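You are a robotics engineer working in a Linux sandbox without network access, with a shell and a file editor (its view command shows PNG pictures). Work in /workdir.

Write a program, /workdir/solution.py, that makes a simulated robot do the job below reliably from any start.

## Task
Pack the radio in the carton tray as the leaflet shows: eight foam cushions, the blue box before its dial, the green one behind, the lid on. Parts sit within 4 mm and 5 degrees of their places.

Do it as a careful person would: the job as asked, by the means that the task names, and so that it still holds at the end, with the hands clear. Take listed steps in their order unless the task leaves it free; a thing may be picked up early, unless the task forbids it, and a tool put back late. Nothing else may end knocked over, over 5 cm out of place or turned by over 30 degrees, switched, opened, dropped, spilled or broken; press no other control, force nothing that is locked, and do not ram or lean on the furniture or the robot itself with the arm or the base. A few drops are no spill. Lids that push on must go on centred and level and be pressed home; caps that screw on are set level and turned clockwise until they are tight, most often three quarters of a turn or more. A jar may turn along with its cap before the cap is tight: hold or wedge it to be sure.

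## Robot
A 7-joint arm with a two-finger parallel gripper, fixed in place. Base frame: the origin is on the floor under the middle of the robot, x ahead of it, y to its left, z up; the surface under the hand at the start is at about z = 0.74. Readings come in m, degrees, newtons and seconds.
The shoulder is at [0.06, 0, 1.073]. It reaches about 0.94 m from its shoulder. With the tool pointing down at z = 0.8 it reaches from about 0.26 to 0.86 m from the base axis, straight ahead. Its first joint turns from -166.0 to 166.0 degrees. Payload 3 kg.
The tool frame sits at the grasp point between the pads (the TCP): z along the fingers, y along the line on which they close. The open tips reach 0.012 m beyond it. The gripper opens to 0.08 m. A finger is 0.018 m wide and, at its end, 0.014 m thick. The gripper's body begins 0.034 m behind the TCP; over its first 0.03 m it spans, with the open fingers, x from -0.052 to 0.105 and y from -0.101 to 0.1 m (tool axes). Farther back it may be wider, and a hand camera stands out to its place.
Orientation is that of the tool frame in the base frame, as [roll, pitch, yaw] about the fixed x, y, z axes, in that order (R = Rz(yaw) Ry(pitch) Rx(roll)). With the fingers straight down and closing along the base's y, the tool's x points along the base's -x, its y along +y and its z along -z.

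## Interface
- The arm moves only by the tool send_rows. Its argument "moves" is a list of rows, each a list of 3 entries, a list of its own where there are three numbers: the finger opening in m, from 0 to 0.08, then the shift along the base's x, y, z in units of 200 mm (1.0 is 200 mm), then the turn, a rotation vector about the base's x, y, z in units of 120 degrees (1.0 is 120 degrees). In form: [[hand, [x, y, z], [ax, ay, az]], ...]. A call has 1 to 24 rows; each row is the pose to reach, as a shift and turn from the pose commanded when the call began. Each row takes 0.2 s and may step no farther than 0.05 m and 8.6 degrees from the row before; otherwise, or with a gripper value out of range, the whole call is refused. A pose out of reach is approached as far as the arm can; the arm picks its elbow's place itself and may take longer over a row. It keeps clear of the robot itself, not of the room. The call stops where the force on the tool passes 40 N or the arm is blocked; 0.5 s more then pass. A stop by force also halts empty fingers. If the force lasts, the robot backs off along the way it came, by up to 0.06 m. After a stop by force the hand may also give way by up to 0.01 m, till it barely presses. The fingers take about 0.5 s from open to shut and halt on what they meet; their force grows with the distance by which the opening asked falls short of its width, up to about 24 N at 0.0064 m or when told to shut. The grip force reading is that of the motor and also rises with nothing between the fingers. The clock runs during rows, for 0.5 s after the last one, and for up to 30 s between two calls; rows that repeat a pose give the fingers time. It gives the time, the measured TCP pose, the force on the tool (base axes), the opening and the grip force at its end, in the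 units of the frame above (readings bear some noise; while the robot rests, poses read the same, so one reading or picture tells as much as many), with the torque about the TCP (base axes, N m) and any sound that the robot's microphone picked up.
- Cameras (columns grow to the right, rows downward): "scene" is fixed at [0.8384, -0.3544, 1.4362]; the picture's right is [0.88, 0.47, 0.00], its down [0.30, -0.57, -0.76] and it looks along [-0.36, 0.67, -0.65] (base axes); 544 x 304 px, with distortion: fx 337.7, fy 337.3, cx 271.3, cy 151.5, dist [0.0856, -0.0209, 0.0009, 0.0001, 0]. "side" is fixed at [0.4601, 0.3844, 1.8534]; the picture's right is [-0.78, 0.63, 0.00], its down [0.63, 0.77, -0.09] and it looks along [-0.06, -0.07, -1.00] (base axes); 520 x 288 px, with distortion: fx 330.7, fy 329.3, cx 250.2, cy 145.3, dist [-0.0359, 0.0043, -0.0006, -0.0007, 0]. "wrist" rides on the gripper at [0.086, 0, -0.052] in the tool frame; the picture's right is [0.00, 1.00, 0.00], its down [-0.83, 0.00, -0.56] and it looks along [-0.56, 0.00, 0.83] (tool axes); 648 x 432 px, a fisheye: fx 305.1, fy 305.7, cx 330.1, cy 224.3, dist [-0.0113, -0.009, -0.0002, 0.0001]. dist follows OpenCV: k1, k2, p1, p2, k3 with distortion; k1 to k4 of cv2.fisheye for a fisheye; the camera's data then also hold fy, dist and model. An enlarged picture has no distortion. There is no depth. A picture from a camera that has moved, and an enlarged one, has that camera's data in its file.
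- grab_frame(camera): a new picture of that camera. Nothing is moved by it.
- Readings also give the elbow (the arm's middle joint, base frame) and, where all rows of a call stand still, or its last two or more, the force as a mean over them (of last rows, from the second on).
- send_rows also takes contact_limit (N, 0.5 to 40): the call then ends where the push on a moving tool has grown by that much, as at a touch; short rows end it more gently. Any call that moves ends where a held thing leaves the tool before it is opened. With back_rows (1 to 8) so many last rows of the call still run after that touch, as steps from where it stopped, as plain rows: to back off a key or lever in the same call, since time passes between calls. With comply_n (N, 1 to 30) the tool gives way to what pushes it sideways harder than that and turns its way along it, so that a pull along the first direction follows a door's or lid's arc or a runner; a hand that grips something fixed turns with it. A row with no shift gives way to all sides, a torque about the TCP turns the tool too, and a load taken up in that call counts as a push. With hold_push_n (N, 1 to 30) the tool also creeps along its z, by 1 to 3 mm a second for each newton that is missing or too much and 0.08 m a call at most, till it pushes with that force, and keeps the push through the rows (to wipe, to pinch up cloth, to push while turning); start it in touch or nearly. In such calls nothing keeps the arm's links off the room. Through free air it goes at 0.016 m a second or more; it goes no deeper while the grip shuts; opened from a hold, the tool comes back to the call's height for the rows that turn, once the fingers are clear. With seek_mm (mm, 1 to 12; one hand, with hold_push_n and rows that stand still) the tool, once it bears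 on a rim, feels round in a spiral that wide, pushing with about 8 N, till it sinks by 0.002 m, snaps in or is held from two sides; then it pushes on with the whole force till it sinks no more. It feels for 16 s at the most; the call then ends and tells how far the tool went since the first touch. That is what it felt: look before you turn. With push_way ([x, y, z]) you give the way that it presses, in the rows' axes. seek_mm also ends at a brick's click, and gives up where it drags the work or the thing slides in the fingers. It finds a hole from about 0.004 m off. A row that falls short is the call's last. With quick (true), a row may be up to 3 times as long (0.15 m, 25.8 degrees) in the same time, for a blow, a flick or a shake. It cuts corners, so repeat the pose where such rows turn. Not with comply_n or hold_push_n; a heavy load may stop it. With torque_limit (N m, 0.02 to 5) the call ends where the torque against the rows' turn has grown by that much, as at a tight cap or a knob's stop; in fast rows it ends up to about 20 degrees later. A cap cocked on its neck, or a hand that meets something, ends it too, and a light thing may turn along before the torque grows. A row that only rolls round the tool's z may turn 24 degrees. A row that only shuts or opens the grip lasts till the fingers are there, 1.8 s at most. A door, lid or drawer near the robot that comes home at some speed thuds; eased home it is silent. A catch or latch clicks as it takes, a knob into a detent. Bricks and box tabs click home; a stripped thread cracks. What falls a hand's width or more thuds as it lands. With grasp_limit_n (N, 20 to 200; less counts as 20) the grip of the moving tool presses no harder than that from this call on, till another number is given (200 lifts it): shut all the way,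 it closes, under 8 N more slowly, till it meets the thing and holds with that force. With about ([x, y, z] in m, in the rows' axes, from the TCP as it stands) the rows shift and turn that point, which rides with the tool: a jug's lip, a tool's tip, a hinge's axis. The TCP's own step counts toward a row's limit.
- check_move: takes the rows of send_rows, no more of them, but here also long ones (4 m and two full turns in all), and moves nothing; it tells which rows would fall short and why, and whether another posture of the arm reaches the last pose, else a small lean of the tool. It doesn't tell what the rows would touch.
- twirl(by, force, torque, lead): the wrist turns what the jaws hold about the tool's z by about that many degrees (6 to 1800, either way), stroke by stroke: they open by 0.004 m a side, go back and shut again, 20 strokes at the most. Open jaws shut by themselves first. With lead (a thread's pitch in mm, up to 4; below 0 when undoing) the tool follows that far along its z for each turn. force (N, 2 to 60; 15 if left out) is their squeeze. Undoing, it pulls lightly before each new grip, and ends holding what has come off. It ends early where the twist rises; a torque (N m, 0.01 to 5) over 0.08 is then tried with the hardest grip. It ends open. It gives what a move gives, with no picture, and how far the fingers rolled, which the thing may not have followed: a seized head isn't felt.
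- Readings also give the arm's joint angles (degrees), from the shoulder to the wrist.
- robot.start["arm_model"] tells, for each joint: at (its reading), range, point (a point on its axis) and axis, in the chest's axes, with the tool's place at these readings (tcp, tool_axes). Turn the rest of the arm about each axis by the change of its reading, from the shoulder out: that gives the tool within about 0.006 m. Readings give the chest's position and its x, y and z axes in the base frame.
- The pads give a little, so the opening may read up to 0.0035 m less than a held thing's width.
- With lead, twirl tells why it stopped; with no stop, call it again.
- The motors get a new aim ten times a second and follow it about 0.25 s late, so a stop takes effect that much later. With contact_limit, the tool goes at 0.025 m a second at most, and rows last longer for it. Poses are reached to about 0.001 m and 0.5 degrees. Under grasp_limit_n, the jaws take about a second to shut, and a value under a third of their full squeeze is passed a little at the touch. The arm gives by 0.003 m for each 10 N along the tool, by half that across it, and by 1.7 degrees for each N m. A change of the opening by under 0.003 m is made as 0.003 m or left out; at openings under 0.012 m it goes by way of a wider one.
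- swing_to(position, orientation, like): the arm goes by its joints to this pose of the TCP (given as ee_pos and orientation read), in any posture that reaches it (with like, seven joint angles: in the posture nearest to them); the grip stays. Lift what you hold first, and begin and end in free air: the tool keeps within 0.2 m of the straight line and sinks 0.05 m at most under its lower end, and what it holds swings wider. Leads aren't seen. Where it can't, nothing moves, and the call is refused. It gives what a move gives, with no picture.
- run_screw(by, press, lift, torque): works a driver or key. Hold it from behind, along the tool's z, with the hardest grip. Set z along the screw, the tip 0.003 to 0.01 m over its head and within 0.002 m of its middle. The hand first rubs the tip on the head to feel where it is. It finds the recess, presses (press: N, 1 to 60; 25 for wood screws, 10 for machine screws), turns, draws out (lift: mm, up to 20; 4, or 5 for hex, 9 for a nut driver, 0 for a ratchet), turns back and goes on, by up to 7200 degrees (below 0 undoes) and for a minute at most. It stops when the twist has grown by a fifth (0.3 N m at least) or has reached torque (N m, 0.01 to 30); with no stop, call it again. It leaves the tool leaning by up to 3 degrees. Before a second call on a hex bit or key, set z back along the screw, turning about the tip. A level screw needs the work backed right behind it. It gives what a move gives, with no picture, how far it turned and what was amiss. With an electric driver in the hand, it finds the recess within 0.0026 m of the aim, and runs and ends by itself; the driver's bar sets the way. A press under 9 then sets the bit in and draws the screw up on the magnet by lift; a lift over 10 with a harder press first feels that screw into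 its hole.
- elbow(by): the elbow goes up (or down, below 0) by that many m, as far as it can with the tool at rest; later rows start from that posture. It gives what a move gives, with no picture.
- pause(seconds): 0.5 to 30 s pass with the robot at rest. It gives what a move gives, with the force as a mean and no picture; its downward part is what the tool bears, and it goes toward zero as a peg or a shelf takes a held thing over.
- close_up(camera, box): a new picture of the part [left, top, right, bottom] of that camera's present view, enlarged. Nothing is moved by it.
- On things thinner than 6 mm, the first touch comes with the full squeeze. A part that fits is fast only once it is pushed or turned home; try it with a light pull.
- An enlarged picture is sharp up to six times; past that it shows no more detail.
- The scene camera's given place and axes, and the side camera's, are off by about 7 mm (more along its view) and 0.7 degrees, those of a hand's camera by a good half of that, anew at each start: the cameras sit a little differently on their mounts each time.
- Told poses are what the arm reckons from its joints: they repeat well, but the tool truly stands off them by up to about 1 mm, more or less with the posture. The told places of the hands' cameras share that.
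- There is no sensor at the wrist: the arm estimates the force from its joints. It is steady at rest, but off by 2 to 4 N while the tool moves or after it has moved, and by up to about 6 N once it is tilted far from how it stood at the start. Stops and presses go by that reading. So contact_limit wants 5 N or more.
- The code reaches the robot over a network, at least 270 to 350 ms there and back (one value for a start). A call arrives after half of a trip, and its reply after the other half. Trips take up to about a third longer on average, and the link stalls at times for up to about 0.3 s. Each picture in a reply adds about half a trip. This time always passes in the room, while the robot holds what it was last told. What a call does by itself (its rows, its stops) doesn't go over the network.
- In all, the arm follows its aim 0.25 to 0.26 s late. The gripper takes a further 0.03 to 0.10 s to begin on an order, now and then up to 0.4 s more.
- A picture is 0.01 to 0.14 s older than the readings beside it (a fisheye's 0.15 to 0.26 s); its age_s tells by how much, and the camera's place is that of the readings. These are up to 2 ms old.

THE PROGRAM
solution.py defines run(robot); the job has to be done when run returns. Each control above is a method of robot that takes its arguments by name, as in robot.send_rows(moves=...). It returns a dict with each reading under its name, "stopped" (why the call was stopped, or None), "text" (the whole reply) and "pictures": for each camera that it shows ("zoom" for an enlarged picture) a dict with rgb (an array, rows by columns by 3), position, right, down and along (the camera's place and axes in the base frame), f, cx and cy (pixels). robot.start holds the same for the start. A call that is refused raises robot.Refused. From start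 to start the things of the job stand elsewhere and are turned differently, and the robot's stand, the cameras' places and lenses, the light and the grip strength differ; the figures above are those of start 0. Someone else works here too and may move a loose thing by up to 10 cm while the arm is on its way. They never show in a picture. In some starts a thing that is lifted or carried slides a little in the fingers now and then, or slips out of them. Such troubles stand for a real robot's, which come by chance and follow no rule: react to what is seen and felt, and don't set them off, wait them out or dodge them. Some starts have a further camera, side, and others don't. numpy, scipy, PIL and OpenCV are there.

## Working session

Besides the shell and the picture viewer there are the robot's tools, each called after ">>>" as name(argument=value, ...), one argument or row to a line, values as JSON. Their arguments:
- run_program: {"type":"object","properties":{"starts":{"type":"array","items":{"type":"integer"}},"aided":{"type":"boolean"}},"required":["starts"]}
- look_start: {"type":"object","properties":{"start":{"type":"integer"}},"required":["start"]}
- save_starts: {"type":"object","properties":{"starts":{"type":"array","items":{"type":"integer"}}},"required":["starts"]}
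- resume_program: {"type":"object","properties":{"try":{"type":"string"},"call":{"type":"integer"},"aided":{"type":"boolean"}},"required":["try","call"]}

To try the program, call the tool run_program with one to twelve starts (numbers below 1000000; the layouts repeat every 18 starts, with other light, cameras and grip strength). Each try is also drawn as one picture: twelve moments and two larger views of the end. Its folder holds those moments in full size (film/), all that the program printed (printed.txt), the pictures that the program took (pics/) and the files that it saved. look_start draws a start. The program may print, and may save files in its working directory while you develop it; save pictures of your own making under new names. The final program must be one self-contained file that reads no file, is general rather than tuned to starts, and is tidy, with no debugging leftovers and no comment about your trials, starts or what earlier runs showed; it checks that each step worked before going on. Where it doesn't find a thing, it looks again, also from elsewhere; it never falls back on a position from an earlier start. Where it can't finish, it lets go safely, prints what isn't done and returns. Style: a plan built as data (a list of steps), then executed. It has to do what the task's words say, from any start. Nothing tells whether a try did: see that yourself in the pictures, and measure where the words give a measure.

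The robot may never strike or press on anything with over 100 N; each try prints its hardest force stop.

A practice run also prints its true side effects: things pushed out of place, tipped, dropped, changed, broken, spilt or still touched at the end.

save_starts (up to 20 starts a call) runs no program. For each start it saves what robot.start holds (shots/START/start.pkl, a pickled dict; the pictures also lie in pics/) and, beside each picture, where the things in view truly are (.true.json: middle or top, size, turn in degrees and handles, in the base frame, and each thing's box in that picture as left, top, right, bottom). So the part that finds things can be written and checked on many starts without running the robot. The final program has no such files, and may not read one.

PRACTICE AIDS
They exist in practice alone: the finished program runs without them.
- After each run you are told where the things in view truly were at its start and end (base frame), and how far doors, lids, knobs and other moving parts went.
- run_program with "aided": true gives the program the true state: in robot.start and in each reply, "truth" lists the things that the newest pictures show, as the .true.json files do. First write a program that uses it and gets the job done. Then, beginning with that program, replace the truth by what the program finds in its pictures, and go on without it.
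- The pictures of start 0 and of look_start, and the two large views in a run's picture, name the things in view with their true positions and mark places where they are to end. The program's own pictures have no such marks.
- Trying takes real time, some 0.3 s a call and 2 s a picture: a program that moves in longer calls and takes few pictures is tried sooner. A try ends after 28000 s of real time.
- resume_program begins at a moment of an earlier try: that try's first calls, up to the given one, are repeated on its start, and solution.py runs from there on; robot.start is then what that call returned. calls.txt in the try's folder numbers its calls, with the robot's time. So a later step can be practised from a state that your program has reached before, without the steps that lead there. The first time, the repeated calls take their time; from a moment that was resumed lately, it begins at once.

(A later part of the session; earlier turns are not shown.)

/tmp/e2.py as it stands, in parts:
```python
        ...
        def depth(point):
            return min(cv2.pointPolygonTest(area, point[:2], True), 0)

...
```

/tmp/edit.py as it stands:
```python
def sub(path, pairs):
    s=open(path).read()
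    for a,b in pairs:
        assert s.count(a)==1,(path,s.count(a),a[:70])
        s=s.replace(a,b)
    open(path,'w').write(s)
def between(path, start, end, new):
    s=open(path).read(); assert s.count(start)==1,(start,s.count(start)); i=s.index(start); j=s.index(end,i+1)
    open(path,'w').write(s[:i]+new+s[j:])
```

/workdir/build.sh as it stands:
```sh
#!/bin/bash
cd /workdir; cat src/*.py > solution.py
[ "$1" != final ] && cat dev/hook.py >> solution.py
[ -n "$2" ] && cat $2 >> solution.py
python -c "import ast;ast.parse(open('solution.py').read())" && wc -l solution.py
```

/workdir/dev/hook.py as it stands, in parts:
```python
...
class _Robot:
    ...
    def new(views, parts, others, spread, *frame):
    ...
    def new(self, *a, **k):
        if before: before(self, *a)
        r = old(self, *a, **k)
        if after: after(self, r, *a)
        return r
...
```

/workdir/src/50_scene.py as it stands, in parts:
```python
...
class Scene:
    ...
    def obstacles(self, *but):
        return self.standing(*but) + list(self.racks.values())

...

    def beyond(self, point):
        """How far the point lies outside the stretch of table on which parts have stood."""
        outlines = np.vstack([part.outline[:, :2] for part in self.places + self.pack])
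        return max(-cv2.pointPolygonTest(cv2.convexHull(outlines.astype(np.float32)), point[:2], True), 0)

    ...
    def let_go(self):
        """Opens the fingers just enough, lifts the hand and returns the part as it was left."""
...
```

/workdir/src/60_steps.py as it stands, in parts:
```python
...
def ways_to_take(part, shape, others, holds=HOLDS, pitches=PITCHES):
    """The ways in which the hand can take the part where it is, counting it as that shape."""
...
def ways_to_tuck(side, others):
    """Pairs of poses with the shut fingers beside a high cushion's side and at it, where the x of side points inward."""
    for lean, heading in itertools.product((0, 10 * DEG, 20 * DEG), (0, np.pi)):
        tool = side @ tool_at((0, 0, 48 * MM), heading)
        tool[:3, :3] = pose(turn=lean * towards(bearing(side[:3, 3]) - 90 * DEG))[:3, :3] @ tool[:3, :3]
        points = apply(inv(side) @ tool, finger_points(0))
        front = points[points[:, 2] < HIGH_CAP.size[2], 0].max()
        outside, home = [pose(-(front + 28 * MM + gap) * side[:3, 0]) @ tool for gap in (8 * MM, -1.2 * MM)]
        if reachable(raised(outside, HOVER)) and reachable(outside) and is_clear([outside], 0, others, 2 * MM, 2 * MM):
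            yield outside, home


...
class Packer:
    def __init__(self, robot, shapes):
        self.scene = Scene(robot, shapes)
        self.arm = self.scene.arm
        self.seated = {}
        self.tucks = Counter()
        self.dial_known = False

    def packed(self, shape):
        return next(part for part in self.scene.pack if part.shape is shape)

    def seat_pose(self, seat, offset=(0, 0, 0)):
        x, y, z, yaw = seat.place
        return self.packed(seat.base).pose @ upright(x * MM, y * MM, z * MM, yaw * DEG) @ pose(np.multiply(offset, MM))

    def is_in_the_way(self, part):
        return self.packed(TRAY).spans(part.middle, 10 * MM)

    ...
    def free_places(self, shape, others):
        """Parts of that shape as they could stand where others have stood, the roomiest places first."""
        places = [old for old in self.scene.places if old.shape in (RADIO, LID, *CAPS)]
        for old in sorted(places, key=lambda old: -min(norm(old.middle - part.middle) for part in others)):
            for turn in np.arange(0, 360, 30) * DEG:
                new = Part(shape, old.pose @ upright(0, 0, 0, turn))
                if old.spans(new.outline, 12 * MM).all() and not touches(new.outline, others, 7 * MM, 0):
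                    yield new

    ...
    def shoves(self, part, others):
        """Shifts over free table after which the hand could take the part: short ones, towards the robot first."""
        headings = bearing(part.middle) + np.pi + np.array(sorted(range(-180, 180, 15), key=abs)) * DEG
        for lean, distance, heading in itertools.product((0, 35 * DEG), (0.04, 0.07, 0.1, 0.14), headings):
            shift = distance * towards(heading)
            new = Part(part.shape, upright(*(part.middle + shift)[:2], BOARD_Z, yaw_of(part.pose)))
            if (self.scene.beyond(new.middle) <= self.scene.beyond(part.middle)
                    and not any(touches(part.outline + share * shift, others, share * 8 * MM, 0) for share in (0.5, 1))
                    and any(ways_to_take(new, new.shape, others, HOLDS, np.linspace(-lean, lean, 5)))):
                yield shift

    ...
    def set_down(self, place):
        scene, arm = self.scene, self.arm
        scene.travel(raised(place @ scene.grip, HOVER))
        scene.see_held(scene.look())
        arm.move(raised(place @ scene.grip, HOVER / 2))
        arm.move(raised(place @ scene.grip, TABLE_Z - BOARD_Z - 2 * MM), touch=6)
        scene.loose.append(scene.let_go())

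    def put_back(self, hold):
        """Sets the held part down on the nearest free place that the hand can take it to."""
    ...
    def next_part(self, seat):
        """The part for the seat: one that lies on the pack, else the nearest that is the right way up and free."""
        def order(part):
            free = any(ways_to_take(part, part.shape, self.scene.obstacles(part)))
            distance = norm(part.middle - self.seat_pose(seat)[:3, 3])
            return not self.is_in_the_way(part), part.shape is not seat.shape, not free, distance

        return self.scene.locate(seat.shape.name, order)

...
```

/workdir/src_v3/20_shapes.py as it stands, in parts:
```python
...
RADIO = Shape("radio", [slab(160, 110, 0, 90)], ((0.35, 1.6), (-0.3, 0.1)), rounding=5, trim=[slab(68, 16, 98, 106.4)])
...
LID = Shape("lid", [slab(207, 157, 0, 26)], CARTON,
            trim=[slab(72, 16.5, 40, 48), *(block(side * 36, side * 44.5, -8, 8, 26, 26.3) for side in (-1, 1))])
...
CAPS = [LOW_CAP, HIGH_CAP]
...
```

View /workdir/runs/033_start58/film.png

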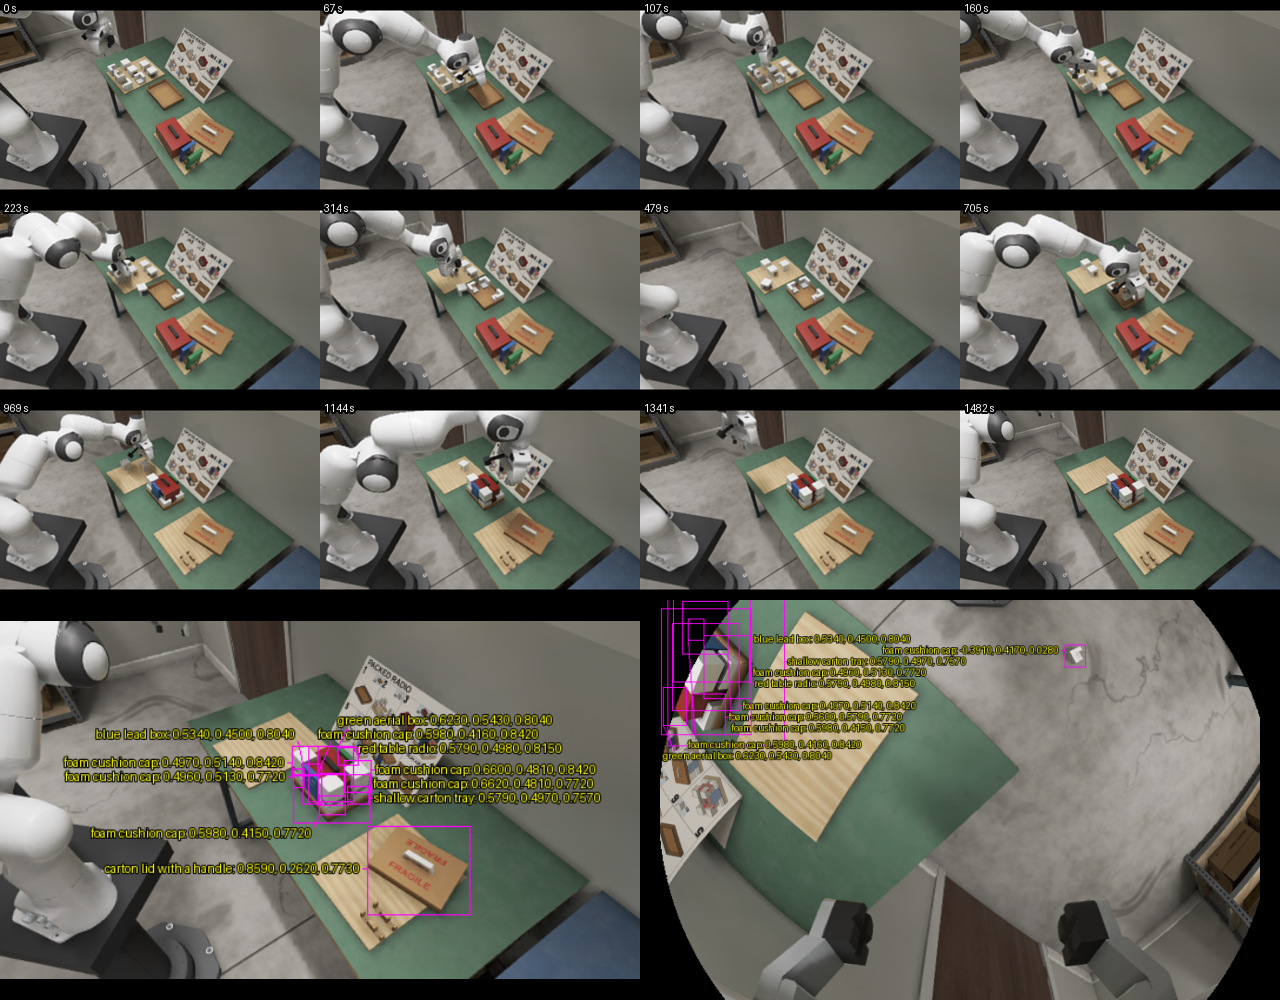

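```bash
cd /workdir && sed -n 7,33p runs/033_start58/log.txt | cut -c1-210; echo ...; sed -n 64,118p runs/033_start58/log.txt | cut -c1-210; echo ...; sed -n 224,246p runs/033_start58/log.txt | cut -c1-210
```

```text
[34 96s] STEP 2 low cushion 1
[38 107s]   v17+18 inspect lowx1 0.73/406 moved [-2.5  2.9 -9.1][ 0.2  0.4 -0.6] vs [ 0.1  0.6 -0.5] yaw -0.6 tilt 0.5/0
[38 107s]   v17+18 inspect lowx1 0.73/406 moved [ 0.1 -0.1 -0. ][0.1 0.1 0. ] vs [ 0.2  0.6 -0.6] yaw -0.6 tilt 0.1/0
[38 107s] CHOOSE low (-71, -46, 3.7, 0) ((-19, 10, 38), 'head 34 pitch 0')
[41 115s]   v19 pick lowx1 0.81/153 moved [-0.2 -0.3  0.5][-0.1 -0.1  0.1] vs [ 0.2  1.  -0.1] yaw -0.5 tilt 0.0/0
[44 120s] fingers 0 -> 8.9 F [-1.1 -2.1  0.9]
[46 124s] STOP row 6: the held thing left the tool [491.8 564.1 872. ] F [-1.0, -0.4, -0.3] w 0.0
[54 140s]   v20+21+22 see_group trayx1 0.83/684 moved [-0.3  0.  -0.6][-0.1 -0.  -0.1] vs [ 0.6  0.4 -0.8] yaw -0.4 tilt 0.1/0
[54 140s]   v20+21+22 search_round highx1 0.00/306 moved [  3.7   6.  -16.7][ -3.7  -4.6 179.8] vs [227.3 -12.5 -13.1] yaw -32.4 tilt 3.8/90
[54 140s]   v20+21+22 adopt highx1 0.80/430 moved [0.5 0.3 0.8][ 0.3 -0.1 -0.4] vs [ 0.3  0.4 -0.2] yaw -44.4 tilt 0.1/90
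[54 140s] discover 12 [('green', [797, 87, 811], 0), ('high', [430, 493, 768], 0)] missing {}
[54 140s] NEAR [470. 567. 850.] [('shallo', [579, 498, 757], 0), ('foam c', [430, 493, 768], 90), ('foam c', [458, 657, 777], 90)]
[58 155s]   v23+24 see_group trayx1 0.88/458 moved [ 0.1 -0.   0. ][-0.1 -0.   0. ] vs [ 0.5  0.5 -0.2] yaw -0.4 tilt 0.1/0
[58 155s] STEP 3 low cushion 1
[62 166s]   v25+26 inspect lowx1 0.70/405 moved [ 0.4 -1.8 -6.6][-0.7 -0.2 -0.6] vs [ 0.3  0.3 -0.1] yaw -0.2 tilt 0.8/0
[62 166s]   v25+26 inspect lowx1 0.70/405 moved [-0.1  0.2 -0. ][-0.2 -0.1 -0.1] vs [ 0.4  0.3 -0.1] yaw -0.3 tilt 0.2/0
[62 166s] CHOOSE low (-71, -46, 3.7, 0) ((-19, 10, 38), 'head -57 pitch 0')
[64 170s]   v27 pick lowx1 0.79/152 moved [-0.1  0.4 -0.1][-0.   0.  -0.2] vs [ 0.1 -0.  -0.2] yaw -0.4 tilt 0.2/0
[67 175s] fingers 0 -> 9.2 F [ 0.2 -1.8  1.1]
[71 182s]   v28 see_held lowx1 0.78/96 moved [-0.2 -0.1 -0.1][ 1.1 -0.1  0.1] 
[71 182s]   v28 see_group trayx1 0.86/129 moved [ 0.  -0.1  0.5][-0.1 -0.1 -0. ] vs [0.6 0.6 0.3] yaw -0.4 tilt 0.1/0
[72 184s]   err [-0.1  0.1  0.2] [ 0.1 -0.1  0.1]
[73 187s]   err [0.1 0.4 1.5] [ 0.1 -0.1  0.1]
[73 187s] lower True [ 0.2 -0.4  1.5][-0.1  0.   0.1] [-1.  -1.5  3.4]
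[80 200s]   v29+30 see_group trayx2 0.82/729 moved [-0.2 -0.7  0.4][-0.1 -0.1  0.2] vs [ 0.3 -0.   0.2] yaw -0.2 tilt 0.1/0
[80 200s]   v29+30 is_seated lowx1 0.73/360 moved [-0.  -0.2  0.3][-0.1 -0.   0.1] vs [ 0.4  0.6 -0. ] yaw -0.0 tilt 0.1/0
[80 200s] STEP 4 low cushion 2
...
[126 303s] STEP 6 low cushion 4
[130 314s]   v43+44 inspect highx1 0.81/298 moved [-0.1  0.5  0.2][ 0.5  0.1 -0.4] vs [ 0.5  0.6 -0.1] yaw -44.7 tilt 0.6/90
[130 314s]   v43+44 inspect highx1 0.80/298 moved [ 0.1 -0.2 -0. ][ 0.2  0.  -0. ] vs [ 0.5  0.6 -0.1] yaw -44.7 tilt 0.2/90
[130 314s] CHOOSE high (-71, 46, 3.7, 270) None
[130 314s] TRANSFER high [431. 494. 768.] -> high lean 0 head -65
[132 327s]   v45 pick highx1 0.88/116 moved [-0.   0.3  0.1][ 0.1  0.  -0.1] vs [0.7 0.7 0. ] yaw -44.8 tilt 0.3/90
[135 333s] fingers 0 -> 27.4 F [-0.6 -2.9  3.6]
[136 334s] SETDOWN [325.6 506.  750. ] lean 0 head -118
[139 338s]   v46 see_held highx1 0.80/108 moved [-0.3  0.2 -0.3][ 0.4  1.  -0.1] 
[141 343s] STOP row 1: touch [327.4 505.4 802.2] F [0.5, -0.3, 0.7] w 0.0266
[147 355s]   v47+48 see_group trayx4 0.77/1214 moved [0.1 0.1 0. ][-0.2  0.  -0. ] vs [ 0.2  0.  -0.2] yaw -0.1 tilt 0.2/0
[147 355s]   v47+48 is_seated lowx1 0.74/305 moved [-0.2 -0.2  0.1][-0.2  0.1  0.1] vs [ 0.4 -0.4 -0.2] yaw 0.0 tilt 0.2/0
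[147 355s]   v47+48 is_seated lowx1 0.72/309 moved [-0.2 -0.2  0.1][-0.1  0.2  0. ] vs [ 0.   0.7 -0.2] yaw -0.0 tilt 0.2/0
[147 355s]   v47+48 is_seated lowx1 0.75/250 moved [-0.1  0.  -0.1][ 0.1 -0.   0.1] vs [ 0.   0.4 -0.4] yaw 0.1 tilt 0.1/0
[147 355s] STEP 7 low cushion 4
[151 367s]   v49+50 inspect highx1 0.77/318 moved [ 2.4 -2.  -1.9][ 0.1  0.3 -0.3] vs [0.1 0.9 0. ] yaw 43.7 tilt 0.4/90
[151 367s]   v49+50 inspect highx1 0.77/318 moved [ 0.2 -0.  -0. ][ 0.   0.1 -0.1] vs [0.  0.8 0. ] yaw 43.6 tilt 0.1/90
[151 367s] CHOOSE high (-71, 46, 3.7, 270) None
[151 367s] TRANSFER high [458. 658. 777.] -> high lean 0 head -55
[153 379s]   v51 pick highx1 0.81/123 moved [-0.2  0.   0. ][-0.  -0.1  0.1] vs [0.2 1.  0.1] yaw 43.7 tilt 0.1/90
[156 385s] fingers 0 -> 27.0 F [-0.3 -0.8  3.5]
[157 387s] SETDOWN [249. 573. 750.] lean 0 head -128
[158 390s] STOP row 12: the held thing left the tool [246.7 573.6 876.8] F [-0.1, -1.6, 0.6] w 0.0
[159 392s] STOP  [246.8 573.6 876.8] F [-0.1, -1.4, 0.7] w 0.0684 heard: thud
[166 404s]   v52+53+54 see_group trayx4 0.71/1385 moved [-0.2  0.9  0.2][-0.  -0.1 -0. ] vs [-0.3 -0.7 -0. ] yaw -0.1 tilt 0.1/0
[166 404s]   v52+53+54 search_round highx1 -0.01/155 moved [10.3 24.2 -2.2][  3.    0.9 -92.9] vs [-73.7 -43.5  -2.5] yaw -3.0 tilt 2.8/0
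[166 404s] discover 8 [('green', [797, 87, 811], 0), ('high', [325, 506, 777], 0)] missing {'cushion': 1}
[179 446s] discover 8 [('green', [797, 87, 811], 0), ('high', [325, 506, 777], 0)] missing {'cushion': 1}
[195 505s]   v61+62+63+64+65+66+67+68 adopt highx1 0.28/423 moved [ 4.  35.9  0.6][-1.6 -4.  -0.9] vs [ -7.6 -12.3  -2.6] yaw -1.2 tilt 4.4/0
[195 505s]   v61+62+63+64+65+66+67+68 adopt highx1 0.48/403 moved [ 1.1 54.5  0.3][ 1.3 -1.1  0.5] vs [ 2.1 -0.4 -0.9] yaw -0.2 tilt 1.7/0
[195 505s]   v61+62+63+64+65+66+67+68 adopt highx1 0.09/381 moved [-3.9 24.3 -5.6][4.2 0.7 6.1] vs [  64.9 -217.4   -9.9] yaw -44.4 tilt 4.2/90
[195 505s] discover 8 [('green', [797, 87, 811], 0), ('high', [325, 506, 777], 0)] missing {'cushion': 1}
[205 554s] discover 8 [('green', [797, 87, 811], 0), ('high', [325, 506, 777], 0)] missing {'cushion': 1}
[205 554s] NEAR [249. 573. 850.] [('foam c', [325, 506, 777], 90), ('foam c', [323, 643, 777], 90)]
[209 600s] elbow JOINTS [14.8, 29.7, 27.9, 100.2, -7.2, 47.0, -47.4] [0.2628, 0.094, 1.3109]
[212 605s]   v74+75 see_group trayx4 0.77/1214 moved [ 0.1 -0.9  0.1][-0.1 -0.   0.1] vs [ 0.2 -0.  -0.1] yaw -0.0 tilt 0.1/0
[212 605s]   v74+75 is_seated lowx1 0.74/305 moved [-0.1 -0.2  0.1][-0.2  0.1  0.1] vs [ 0.4 -0.3 -0.2] yaw 0.1 tilt 0.2/0
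[212 605s]   v74+75 is_seated lowx1 0.73/322 moved [-0.1 -0.2  0.2][-0.   0.1 -0.1] vs [ 0.1  0.6 -0.1] yaw -0.2 tilt 0.1/0
[212 605s]   v74+75 is_seated lowx1 0.75/250 moved [-0.1  0.1  0.1][0.1 0.  0.1] vs [ 0.1  0.3 -0.2] yaw 0.1 tilt 0.1/0
[212 605s] STEP 8 low cushion 4
[216 615s]   v76+77 inspect highx1 0.77/318 moved [-0.3 -0.1  0. ][ 0.2  0.4 -0. ] vs [0.2 0.2 0.2] yaw -10.7 tilt 0.5/90
[216 615s]   v76+77 inspect highx1 0.77/318 moved [ 0.2 -0.  -0. ][ 0.   0.1 -0. ] vs [0.2 0.2 0.2] yaw -10.7 tilt 0.1/90
[216 615s] CHOOSE high (-71, 46, 3.7, 270) None
[216 615s] TRANSFER high [325. 506. 777.] -> low lean 55 head -116
[219 631s]   v78 pick highx1 0.94/68 moved [ 0.1  0.5 -0.7][ 0.  -0.   0.1] vs [ 0.7 -0.  -0.5] yaw -10.7 tilt 0.1/90
[222 637s] fingers 0 -> 28.1 F [-1.  -1.7  0.9]
[223 638s] SETDOWN [325.6 506.  750. ] lean 35 head 123
[226 650s] elbow JOINTS [45.7, 44.4, 18.6, 83.2, -5.1, 88.5, -164.5] [0.2349, 0.2171, 1.2442]
[229 654s]   v79 see_held lowx1 0.82/60 moved [ 5.1 -0.2  6.6][-0.4  0.9 -0.2] 
[231 658s] STOP row 1: touch [338.8 520.4 804.3] F [-0.4, -0.7, 0.0] w 0.0266
[238 674s]   v80+81 see_group trayx4 0.77/1212 moved [-0.1 -0.3 -0. ][-0.2  0.  -0. ] vs [ 0.4  0.2 -0.2] yaw -0.1 tilt 0.2/0
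[238 674s]   v80+81 is_seated lowx1 0.74/302 moved [-0.2 -0.3 -0.1][-0.2  0.1  0.1] vs [ 0.8 -0.2 -0.4] yaw 0.1 tilt 0.2/0
[238 674s]   v80+81 is_seated lowx1 0.73/309 moved [-0.2 -0.2  0. ][-0.   0.2  0. ] vs [ 0.3  0.8 -0.3] yaw -0.0 tilt 0.2/0
[238 674s]   v80+81 is_seated lowx1 0.74/250 moved [-0.1  0.  -0.1][ 0.1 -0.   0.1] vs [ 0.3  0.5 -0.4] yaw 0.0 tilt 0.1/0
[238 674s] STEP 9 low cushion 4
...
[390 1019s] STEP 16 high cushion 3
[394 1031s]   v121+122 inspect highx1 0.77/299 moved [ 1.2 -3.1 -8.8][ 0.2 -0.5 -0.6] vs [-0.1  1.  -0.4] yaw -25.2 tilt 0.7/90
[394 1031s]   v121+122 inspect highx1 0.77/299 moved [-0.2 -0.1 -0. ][ 0.1 -0.2 -0.1] vs [-0.1  1.  -0.4] yaw -25.2 tilt 0.2/90
[394 1031s] CHOOSE high (70.1, 45.1, 52, 180) ((2, 0, 41), 'head -71 pitch 0')
[396 1035s]   v123 pick highx1 0.86/117 moved [0.1 0.  0.4][-0.  -0.1  0. ] vs [-0.1  1.1 -0. ] yaw -25.2 tilt 0.3/90
[399 1041s] fingers 0 -> 27.8 F [-1.8 -0.6  3.1]
[401 1046s] STOP row 9: the held thing left the tool [420.3 656.5 936.9] F [-2.1, 0.0, -0.2] w 0.0 heard: thud
[409 1061s]   v124+125+126 see_group trayx10 0.78/1638 moved [-0.3  0.9 -0.2][ 0.1  0.3 -0.1] vs [-0.2 -0.3 -0.4] yaw -0.4 tilt 0.3/0
[409 1061s]   v124+125+126 search_round lowx1 0.00/85 moved [-12.   20.4   2. ][ -0.5  -0.7 179.6] vs [57.7 41.7  1.7] yaw 38.3 tilt 0.5/90
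[409 1061s]   v124+125+126 adopt highx1 0.71/466 moved [ 0.  -0.7 -0.4][-0.3  0.1 -0.1] vs [-0.1  0.6 -0.5] yaw -0.6 tilt 0.3/180
[409 1061s] discover 2 [('lid', [862, 263, 766], 0), ('high', [383, 717, 777], 0)] missing {'cushion': 1}
[422 1102s] discover 2 [('lid', [862, 263, 766], 0), ('high', [383, 717, 777], 0)] missing {'cushion': 1}
[438 1158s]   v133+134+135+136+137+138+139+140 adopt highx1 0.07/381 moved [-3.7 22.7 -2.9][4.3 0.5 6.3] vs [-208.  -126.3   -5.2] yaw -0.6 tilt 4.4/90
[438 1158s] discover 2 [('lid', [862, 263, 766], 0), ('high', [383, 717, 777], 0)] missing {'cushion': 1}
[448 1205s] discover 2 [('lid', [862, 263, 766], 0), ('high', [383, 717, 777], 0)] missing {'cushion': 1}
[448 1205s] NEAR [420. 654. 911.] [('foam c', [383, 716, 777], 180)]
[454 1254s]   v146+147 see_group trayx10 0.79/1398 moved [ 0.3 -0.7 -0.2][-0.   0.1  0.1] vs [ 0.   0.6 -0.4] yaw -0.3 tilt 0.1/0
[454 1254s]   v146+147 see_group radiox3 0.79/704 moved [-0.1  0.1 -0.1][ 0.2  0.  -0. ] vs [ 0.4  0.2 -0.2] yaw -0.3 tilt 0.2/0
[454 1254s]   v146+147 is_seated bluex1 0.89/149 moved [-0.1  0.   0.1][ 0. -0. -0.] vs [-0.2 -0.2 -0.2] yaw 0.1 tilt 0.0/0
[454 1254s]   v146+147 is_seated greenx1 0.81/94 moved [ 0.1  0.1 -0.1][-0.   0.  -0.1] vs [ 0.4  0.6 -0.4] yaw -0.6 tilt 0.0/0
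[454 1254s]   v146+147 is_seated highx1 0.78/270 moved [-0.4 -0.   0. ][ 0.2 -0.   0.1] vs [ 0.3  0.  -0.3] yaw -39.2 tilt 0.2/90
[454 1254s]   v146+147 is_seated highx1 0.78/271 moved [-0.  -0.4 -0.1][-0.  -0.2 -0.1] vs [ 0.2 -0.4 -0.4] yaw 38.7 tilt 0.2/90
[454 1254s] STEP 17 high cushion 3
```

```bash
cd /workdir && sed -n '40,50p;150,162p;395,404p' runs/033_start58/calls.txt | cut -c1-250; ls runs/033_start58 runs/033_start58/film | head -60; grep -l "left the tool" runs/*/log.txt | while read f; do n=$(grep "left the tool" $f | grep -vc MEDDLE); [ $n -gt 0 ] && echo $f $n; done
```

```text
40 114.9 s send_rows
41 115.2 s grab_frame
42 116.8 s send_rows
43 118.8 s send_rows
44 120.0 s send_rows
45 121.7 s send_rows
46 123.9 s send_rows
47 125.2 s send_rows
48 126.8 s send_rows
49 131.7 s send_rows
50 132.1 s grab_frame
150 367.0 s send_rows
151 367.4 s grab_frame
152 379.3 s send_rows
153 379.6 s grab_frame
154 381.1 s send_rows
155 383.2 s send_rows
156 385.1 s send_rows
157 386.8 s send_rows
158 390.1 s send_rows
159 391.5 s send_rows
160 393.3 s send_rows
161 396.0 s send_rows
162 396.3 s grab_frame
395 1035.2 s send_rows
396 1035.5 s grab_frame
397 1037.0 s send_rows
398 1039.0 s send_rows
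399 1040.8 s send_rows
400 1042.4 s send_rows
401 1045.6 s send_rows
402 1047.0 s send_rows
403 1048.7 s send_rows
404 1052.7 s send_rows
runs/033_start58:
calls.txt
film
film.png
frames.pkl
log.txt
pics
printed.txt
solution.py
state1.pkl
state10.pkl
state11.pkl
state12.pkl
state13.pkl
state14.pkl
state15.pkl
state16.pkl
state17.pkl
state18.pkl
state2.pkl
state3.pkl
state4.pkl
state5.pkl
state6.pkl
state7.pkl
state8.pkl
state9.pkl
views.pkl

runs/033_start58/film:
00_0s.png
01_67s.png
02_107s.png
03_160s.png
04_223s.png
05_314s.png
06_479s.png
07_705s.png
08_969s.png
09_1144s.png
10_1341s.png
11_1482s.png
runs/011_start0/log.txt 4
runs/012_start0/log.txt 4
runs/018_start0/log.txt 1
runs/018_start7/log.txt 2
runs/022_start13/log.txt 2
runs/022_start16/log.txt 1
runs/022_start17/log.txt 1
runs/024_start0/log.txt 1
runs/024_start13/log.txt 4
runs/024_start16/log.txt 2
runs/024_start7/log.txt 2
runs/028_start1/log.txt 1
runs/028_start6/log.txt 1
runs/029_start28/log.txt 1
runs/031_start37/log.txt 1
runs/031_start40/log.txt 1
runs/031_start43/log.txt 1
runs/031_start44/log.txt 1
runs/031_start46/log.txt 1
runs/033_start58/log.txt 3
```

```bash
cd /workdir && for r in 029_start28 031_start37 031_start40 031_start43 031_start44 031_start46 028_start1 028_start6; do echo "== $r"; grep -B4 -A3 "left the tool" runs/$r/log.txt | grep -E "STEP|fingers|STOP|NEAR|discover|CHOOSE|err|lower" | cut -c1-190; done
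```

```text
== 029_start28
[218 477s]   err [0.3 0.4 0.4] [ 0.2 -0.  -0.2]
[219 480s]   err [-0.3 -0.4 -0.3] [ 0.2 -0.  -0.1]
[219 480s] lower True [ 0.2 -0.2 -0.3][ 0.   0.2 -0.1] [-0.6 -0.1  0.1]
[222 490s] STOP row 5: the held thing left the tool [562.6 414.6 870.9] F [-1.3, 0.1, -0.2] w 0.0478
== 031_start37
[215 476s]   err [-0.7  0.4  0.4] [-0.3 -0.1 -0.3]
[216 479s]   err [ 0.1 -0.6 -0.5] [ 0.2 -0.   0.2]
[216 479s] lower True [ 0.3 -0.3 -0.5][0.2 0.  0.2] [ 0.9  0.6 -0.5]
[219 489s] STOP row 4: the held thing left the tool [435.7 407.9 870.2] F [-2.1, 1.8, 0.6] w 0.0483
== 031_start40
[241 552s]   err [-0.   0.1  0.1] [ 0.   0.1 -0.3]
[242 555s]   err [ 0.2  0.3 -0.1] [ 0.   0.1 -0.2]
[242 555s] lower True [ 0.3  0.2 -0.1][ 0.1  0.1 -0.2] [0.1 0.5 1.9]
[245 566s] STOP row 5: the held thing left the tool [595.  421.2 869.2] F [0.7, 0.4, 0.1] w 0.0493
== 031_start43
[253 574s]   err [0.1 0.5 0. ] [-0.3  0.1  0. ]
[254 577s]   err [-0.4  0.1 -0.2] [-0.3  0.   0. ]
[254 577s] lower True [ 0.1  0.4 -0.2][0.2 0.2 0. ] [ 1.  -2.2  2. ]
[257 586s] STOP row 2: the held thing left the tool [693.3 389.2 868.8] F [1.1, -2.1, 3.3] w 0.0482
== 031_start44
[336 766s]   err [-0.4  0.5 -0.2] [ 0.  -0.3  0.2]
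[337 768s]   err [ 0.2 -0.6  0.4] [ 0.  -0.3  0.1]
[337 768s] lower True [ 0.1 -0.7  0.4][-0.2 -0.2  0.1] [ 1.2 -0.5  1.8]
[340 777s] STOP row 2: the held thing left the tool [531.4 284.6 870.5] F [0.4, -1.0, 1.3] w 0.0481
== 031_start46
[182 430s] CHOOSE green (0, 64.5, -18, 180) ((0, 0, 97), 'head 2 pitch 0')
[187 440s] fingers 0 -> 14.6 F [ 1.   0.2 -0.7]
[189 445s] STOP row 5: the held thing left the tool [817.7   7.9 974.8] F [-0.4, -0.1, -1.4] w 0.0
== 028_start1
[105 253s] CHOOSE low (-71, 46, 3.7, 270) ((-19, 10, 38), 'head -80 pitch 0')
[110 263s] fingers 0 -> 8.2 F [-0.4 -0.1 -1.9]
[113 267s] STOP MEDDLE the held thing left the tool [165.3 649.1 871.4] F [0.3, 2.0, -0.1] w 0.0298
[121 281s] discover 9 [('green', [747, 43, 810], 0), ('low', [173, 629, 776], 1)] missing {}
[121 281s] NEAR [172. 628. 849.] [('foam c', [173, 629, 777], 0), ('foam c', [241, 701, 777], 90)]
[278 652s]   err [-0.2 -0.4 -0.4] [-0.   0.1 -0.1]
[279 655s]   err [0.4 0.  0. ] [-0.   0.1 -0.1]
[279 655s] lower True [ 0.1 -0.3  0. ][ 0.1  0.1 -0.1] [ 0.4 -0.4 -2.2]
[282 665s] STOP row 5: the held thing left the tool [558.7 353.3 869.7] F [0.5, -1.1, -0.3] w 0.0482
[291 683s] discover 3 [('high', [241, 704, 775], 0), ('high', [376, 709, 783], 0)] missing {'cushion': 1}
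== 028_start6
[62 162s] CHOOSE low (71, -46, 3.7, 90) ((-19, 10, 38), 'head -75 pitch 0')
[67 172s] fingers 0 -> 7.8 F [ 1.  -1.   0.5]
[70 178s] STOP MEDDLE the held thing left the tool [523.8 423.1 841.1] F [-0.1, -1.5, -0.6] w 0.0306
[78 194s] discover 10 [('blue', [677, 32, 812], 0), ('green', [703, 2, 809], 0)] missing {'cushion': 1}
[91 243s] discover 10 [('blue', [677, 32, 812], 0), ('green', [703, 2, 809], 0)] missing {'cushion': 1}
[285 719s] CHOOSE green (0, 64.5, -18, 180) ((0, 0, 97), 'head -6 pitch 0')
[290 728s] fingers 0 -> 14.6 F [ 0.  -0.9  4.2]
[293 736s] STOP MEDDLE the held thing left the tool [525.8 365.  974.8] F [1.5, -0.5, 0.5] w 0.0268
[301 751s] discover 6 [('high', [226, 624, 777], 0), ('greenedge', [550, 446, 778], 1)] missing {}
[301 751s] NEAR [525. 365. 925.] [('shallo', [460, 363, 757], 0), ('foam c', [503, 435, 772], 0), ('foam c', [509, 294, 772], 0), ('red ta', [461, 362, 815], 0), ('blue l', [396, 360, 804], 
[410 1017s] CHOOSE high (70.1, -45.1, 52, 90) ((0, 2, 41), 'head -79 pitch 0')
[415 1027s] fingers 0 -> 28.3 F [ 2.  -1.   1.9]
[418 1032s] STOP MEDDLE the held thing left the tool [257.2 601.4 936.6] F [-0.4, 0.3, -1.0] w 0.0676
[426 1046s] discover 4 [('high', [299, 692, 777], 0), ('high', [278, 619, 773], 54)] missing {}
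[426 1046s] NEAR [256. 600. 911.] [('foam c', [278, 618, 774], 125), ('foam c', [168, 694, 777], 90), ('foam c', [304, 692, 777], 90)]
[445 1122s]   err [ 0.  -0.1 -0.1] [ 0.  -0.  -0.1]
[446 1124s]   err [-0.2 -0.  -0.7] [ 0. -0.  0.]
[446 1124s] lower True [-0.1  0.  -0.7][ 0. -0.  0.] [ 0.  -0.6  2.8]
[449 1134s] STOP row 5: the held thing left the tool [425.2 288.1 872.7] F [-2.7, -1.8, 1.4] w 0.0481
[458 1154s] discover 3 [('high', [168, 692, 779], 0), ('high', [299, 692, 777], 0)] missing {'cushion': 1}
```

```bash
cd /workdir && python - <<'E'
import sys; sys.path.insert(0,'/tmp')
from edit import *
sub('src/60_steps.py', [
("""        \"\"\"Parts of that shape as they could stand where others have stood, the roomiest places first.\"\"\"
        places = [old for old in self.scene.places if old.shape in (RADIO, LID, *CAPS)]
        for old in sorted(places, key=lambda old: -min(norm(old.middle - part.middle) for part in others)):
""","""        \"\"\"Parts of that shape as they could stand where others have stood, far from the table's edge first.\"\"\"
        places = [old for old in self.scene.places if old.shape in (RADIO, LID, *CAPS)]
        for old in sorted(places, key=lambda old: -self.scene.depth(old.middle)):
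"""),
("""            if (self.scene.beyond(new.middle) <= self.scene.beyond(part.middle)
""","""            if (self.scene.depth(new.middle) >= min(self.scene.depth(part.middle), 0)
"""),
("""        scene.loose.append(scene.let_go())

    def put_back""","""        self.set_aside = scene.let_go()
        scene.loose.append(self.set_aside)

    def put_back"""),
("""        self.dial_known = False

    def packed""","""        self.dial_known = False
        self.set_aside = None

    def packed"""),
("""        \"\"\"The part for the seat: one that lies on the pack, else the nearest that is the right way up and free.\"\"\"
""","""        \"\"\"The part for the seat, best of all one on the pack, the right way up, just set aside, free and near.\"\"\"
"""),
("""part.shape is not seat.shape, not free, distance""","""part.shape is not seat.shape, part is not self.set_aside, not free, distance"""),
])
sub('src/50_scene.py', [
("""    def beyond(self, point):
        \"\"\"How far the point lies outside the stretch of table on which parts have stood.\"\"\"""","""    def depth(self, point):
        \"\"\"How far the point lies inside the stretch of table on which parts have stood; below zero outside it.\"\"\""""),
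("""        return max(-cv2.pointPolygonTest(cv2.convexHull(outlines.astype(np.float32)), point[:2], True), 0)""","""        return cv2.pointPolygonTest(cv2.convexHull(outlines.astype(np.float32)), point[:2], True)"""),
])
E
grep -n "beyond" src/*.py dev/*.py; awk 'length>120{print FILENAME": "FNR": "length}' src/*.py; cat dev/t15.py; cat dev/t14.py
```

```text
src/60_steps.py:50:    """Whether the hand can come down there; it doesn't lean far out beyond the parts, where other things stand."""
src/60_steps.py: 79: 121
src/60_steps.py: 317: 125
from t14 import *
import re
def setup(arg):
    run,k,*extra=arg.split(':'); log=open(f'/workdir/runs/{run}/log.txt').read(); steps=dict(re.findall(r'STEP (\d+) (.*)',log)); k=k or list(steps)[-1]
    pk=restore(f'/workdir/runs/{run}/state{k}.pkl'); sc=pk.scene; dry(pk); sc.look=lambda:[1]
    if extra: sc.loose+=P(views(run)[int(extra[0])]['fits'][-1]['found'])
    sc.locate=lambda name,order: min([p for p in sc.loose if p.shape.name==name],key=order)
    seat=[s for s in PLAN if s.name==steps[k]][0].arguments[0]
    print(arg,steps[k],[(NAME[p.shape],(p.middle*1000).round().tolist(),round(lean_of(p.pose)/DEG)) for p in sc.loose],'tray',sc.pack[0].middle)
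    return pk,seat
if __name__=='__main__':
  for arg in sys.argv[1:]:
    pk,seat=setup(arg); sc=pk.scene
    try: part=pk.next_part(seat)
    except ValueError: continue
    c=pk.choose(part,seat,sc.obstacles(part)); t=time.time()
    print('  part',NAME[part.shape],part.middle,apply(inv(sc.pack[0].pose),part.middle)*1000,c and c.hold)
    if not c:
        try: pk.rearrange(part,seat)
        except Trouble as e: print('   ',e)
    print('    took',time.time()-t)
from t13 import *
def dry(pk):
    sc=pk.scene; arm=pk.arm
    arm.move=lambda *a,**k: True
    arm.wipe=lambda shift,push: print('   wipe',shift*1000,'lean',lean_of(sc.last)/DEG,'head',wrist_turn(sc.last)/DEG)
    def travel(g): sc.last=g; return True
    sc.travel=travel
    pk.transfer=lambda p,c,new: print('   transfer',NAME[p.shape],p.middle*1000,'->',NAME[new.shape],new.middle*1000,'lean',lean_of(p.pose@c.stance@c.grip)/DEG,lean_of(new.pose@c.grip)/DEG)
if __name__=='__main__':
  for s in (4,7,9,16):
    pk=scene_of(s); sc=pk.scene; dry(pk); print('start',s)
    for step in PLAN:
        if not step.arguments: continue
        seat=step.arguments[0]
        part=pk.next_part(seat)
        c=pk.choose(part,seat,sc.obstacles(part))
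        if not c:
            print(step.name,part.middle); t=time.time()
            try: pk.rearrange(part,seat)
            except Trouble as e: print('   ',e)
            print('    took',time.time()-t)
        sc.loose.remove(part); pk.note_seated(seat)
```

```bash
cd /workdir && python - <<'E'
import sys; sys.path.insert(0,'/tmp')
from edit import *
sub('src/60_steps.py', [
("""            free = any(ways_to_take(part, part.shape, self.scene.obstacles(part)))
            distance = norm(part.middle - self.seat_pose(seat)[:3, 3])
            return not self.is_in_the_way(part), part.shape is not seat.shape, part is not self.set_aside, not free, distance
""","""            free = any(ways_to_take(part, part.shape, self.scene.obstacles(part)))
            merits = self.is_in_the_way(part), part.shape is seat.shape, part is self.set_aside, free
            return [not merit for merit in merits] + [norm(part.middle - self.seat_pose(seat)[:3, 3])]
"""),
("""Pairs of poses with the shut fingers beside a high cushion's side and at it, where the x of side points inward.""","""Pairs of poses with the shut fingers beside a high cushion's side and at it; the x of side points inward."""),
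])
E
awk 'length>120{print FILENAME": "FNR": "length}' src/*.py; ./build.sh final; cd dev; python t15.py 033_start58:6 033_start58:8 2>&1 | cut -c1-260; python t14.py
```

```text
1437 solution.py
033_start58:6 low cushion 4 [('radio', [679.0, 181.0, 803.0], 0), ('lid', [862.0, 263.0, 766.0], 0), ('high', [392.0, 719.0, 779.0], 0), ('high', [324.0, 643.0, 780.0], 0), ('high', [251.0, 705.0, 785.0], 0), ('blue', [766.0, 119.0, 806.0], 0), ('high', [461.0
  part high [0.43 0.49 0.77] [103.14 107.57  27.76] None
   transfer high [430.32 493.43 767.76] -> high [388.5  582.71 778.  ] lean 0.13786840629488492 0.0
    took 10.097123384475708
033_start58:8 low cushion 4 [('radio', [679.0, 181.0, 803.0], 0), ('lid', [862.0, 263.0, 766.0], 0), ('high', [392.0, 719.0, 779.0], 0), ('high', [324.0, 643.0, 780.0], 0), ('high', [251.0, 705.0, 785.0], 0), ('blue', [766.0, 119.0, 806.0], 0), ('green', [797.
  part high [0.33 0.51 0.78] [187.37 171.31  37.18] None
   transfer high [325.41 506.05 777.18] -> low [388.5  582.71 778.  ] lean 50.13862647125123 39.99999999999997
    took 8.462070226669312
start 4
start 7
lid [0.93 0.19 0.76]
   wipe [-97.75 -21.08   0.  ] lean 15.000000000000018 head -29.90547011662025
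    took 1.6435348987579346
start 9
lid [0.92 0.19 0.76]
   wipe [-97.74 -21.15   0.  ] lean 15.000000000000018 head -30.158787636208306
    took 1.5992963314056396
start 16
lid [0.9  0.23 0.76]
   wipe [-96.55 -26.04   0.  ] lean 15.000000000000018 head 12.321946929961321
    took 1.605156660079956
```

```bash
cd /workdir && rm -rf src_v4 && cp -r src src_v4 && echo "_S['meddle']=_dropper(dict(low=0.25,radio=0.2,blue=0.3,green=0.3,high=0.2,lid=0.3))" > /tmp/x.py; ./build.sh dev /tmp/x.py; cat dev/odd.sh
```

```text
1590 solution.py
#!/bin/bash
# odd.sh RUN width nlines : unusual events
for d in runs/$1*; do echo "== $d $(grep -c STEP $d/log.txt) steps $(tail -1 $d/log.txt | cut -c1-60)"; grep -E "left the tool|NEAR|SEATED.*False|lower False|SHORT|Traceback|Error|DRAGGED|CHOOSE.*None|thud|TRANSFER|SETDOWN|FINDPACK|TUCK|PRINT|STOP.*(force|blocked)|MEDDLE|SCORE" $d/log.txt | cut -c1-${2:-200} | head -${3:-14}; done
```

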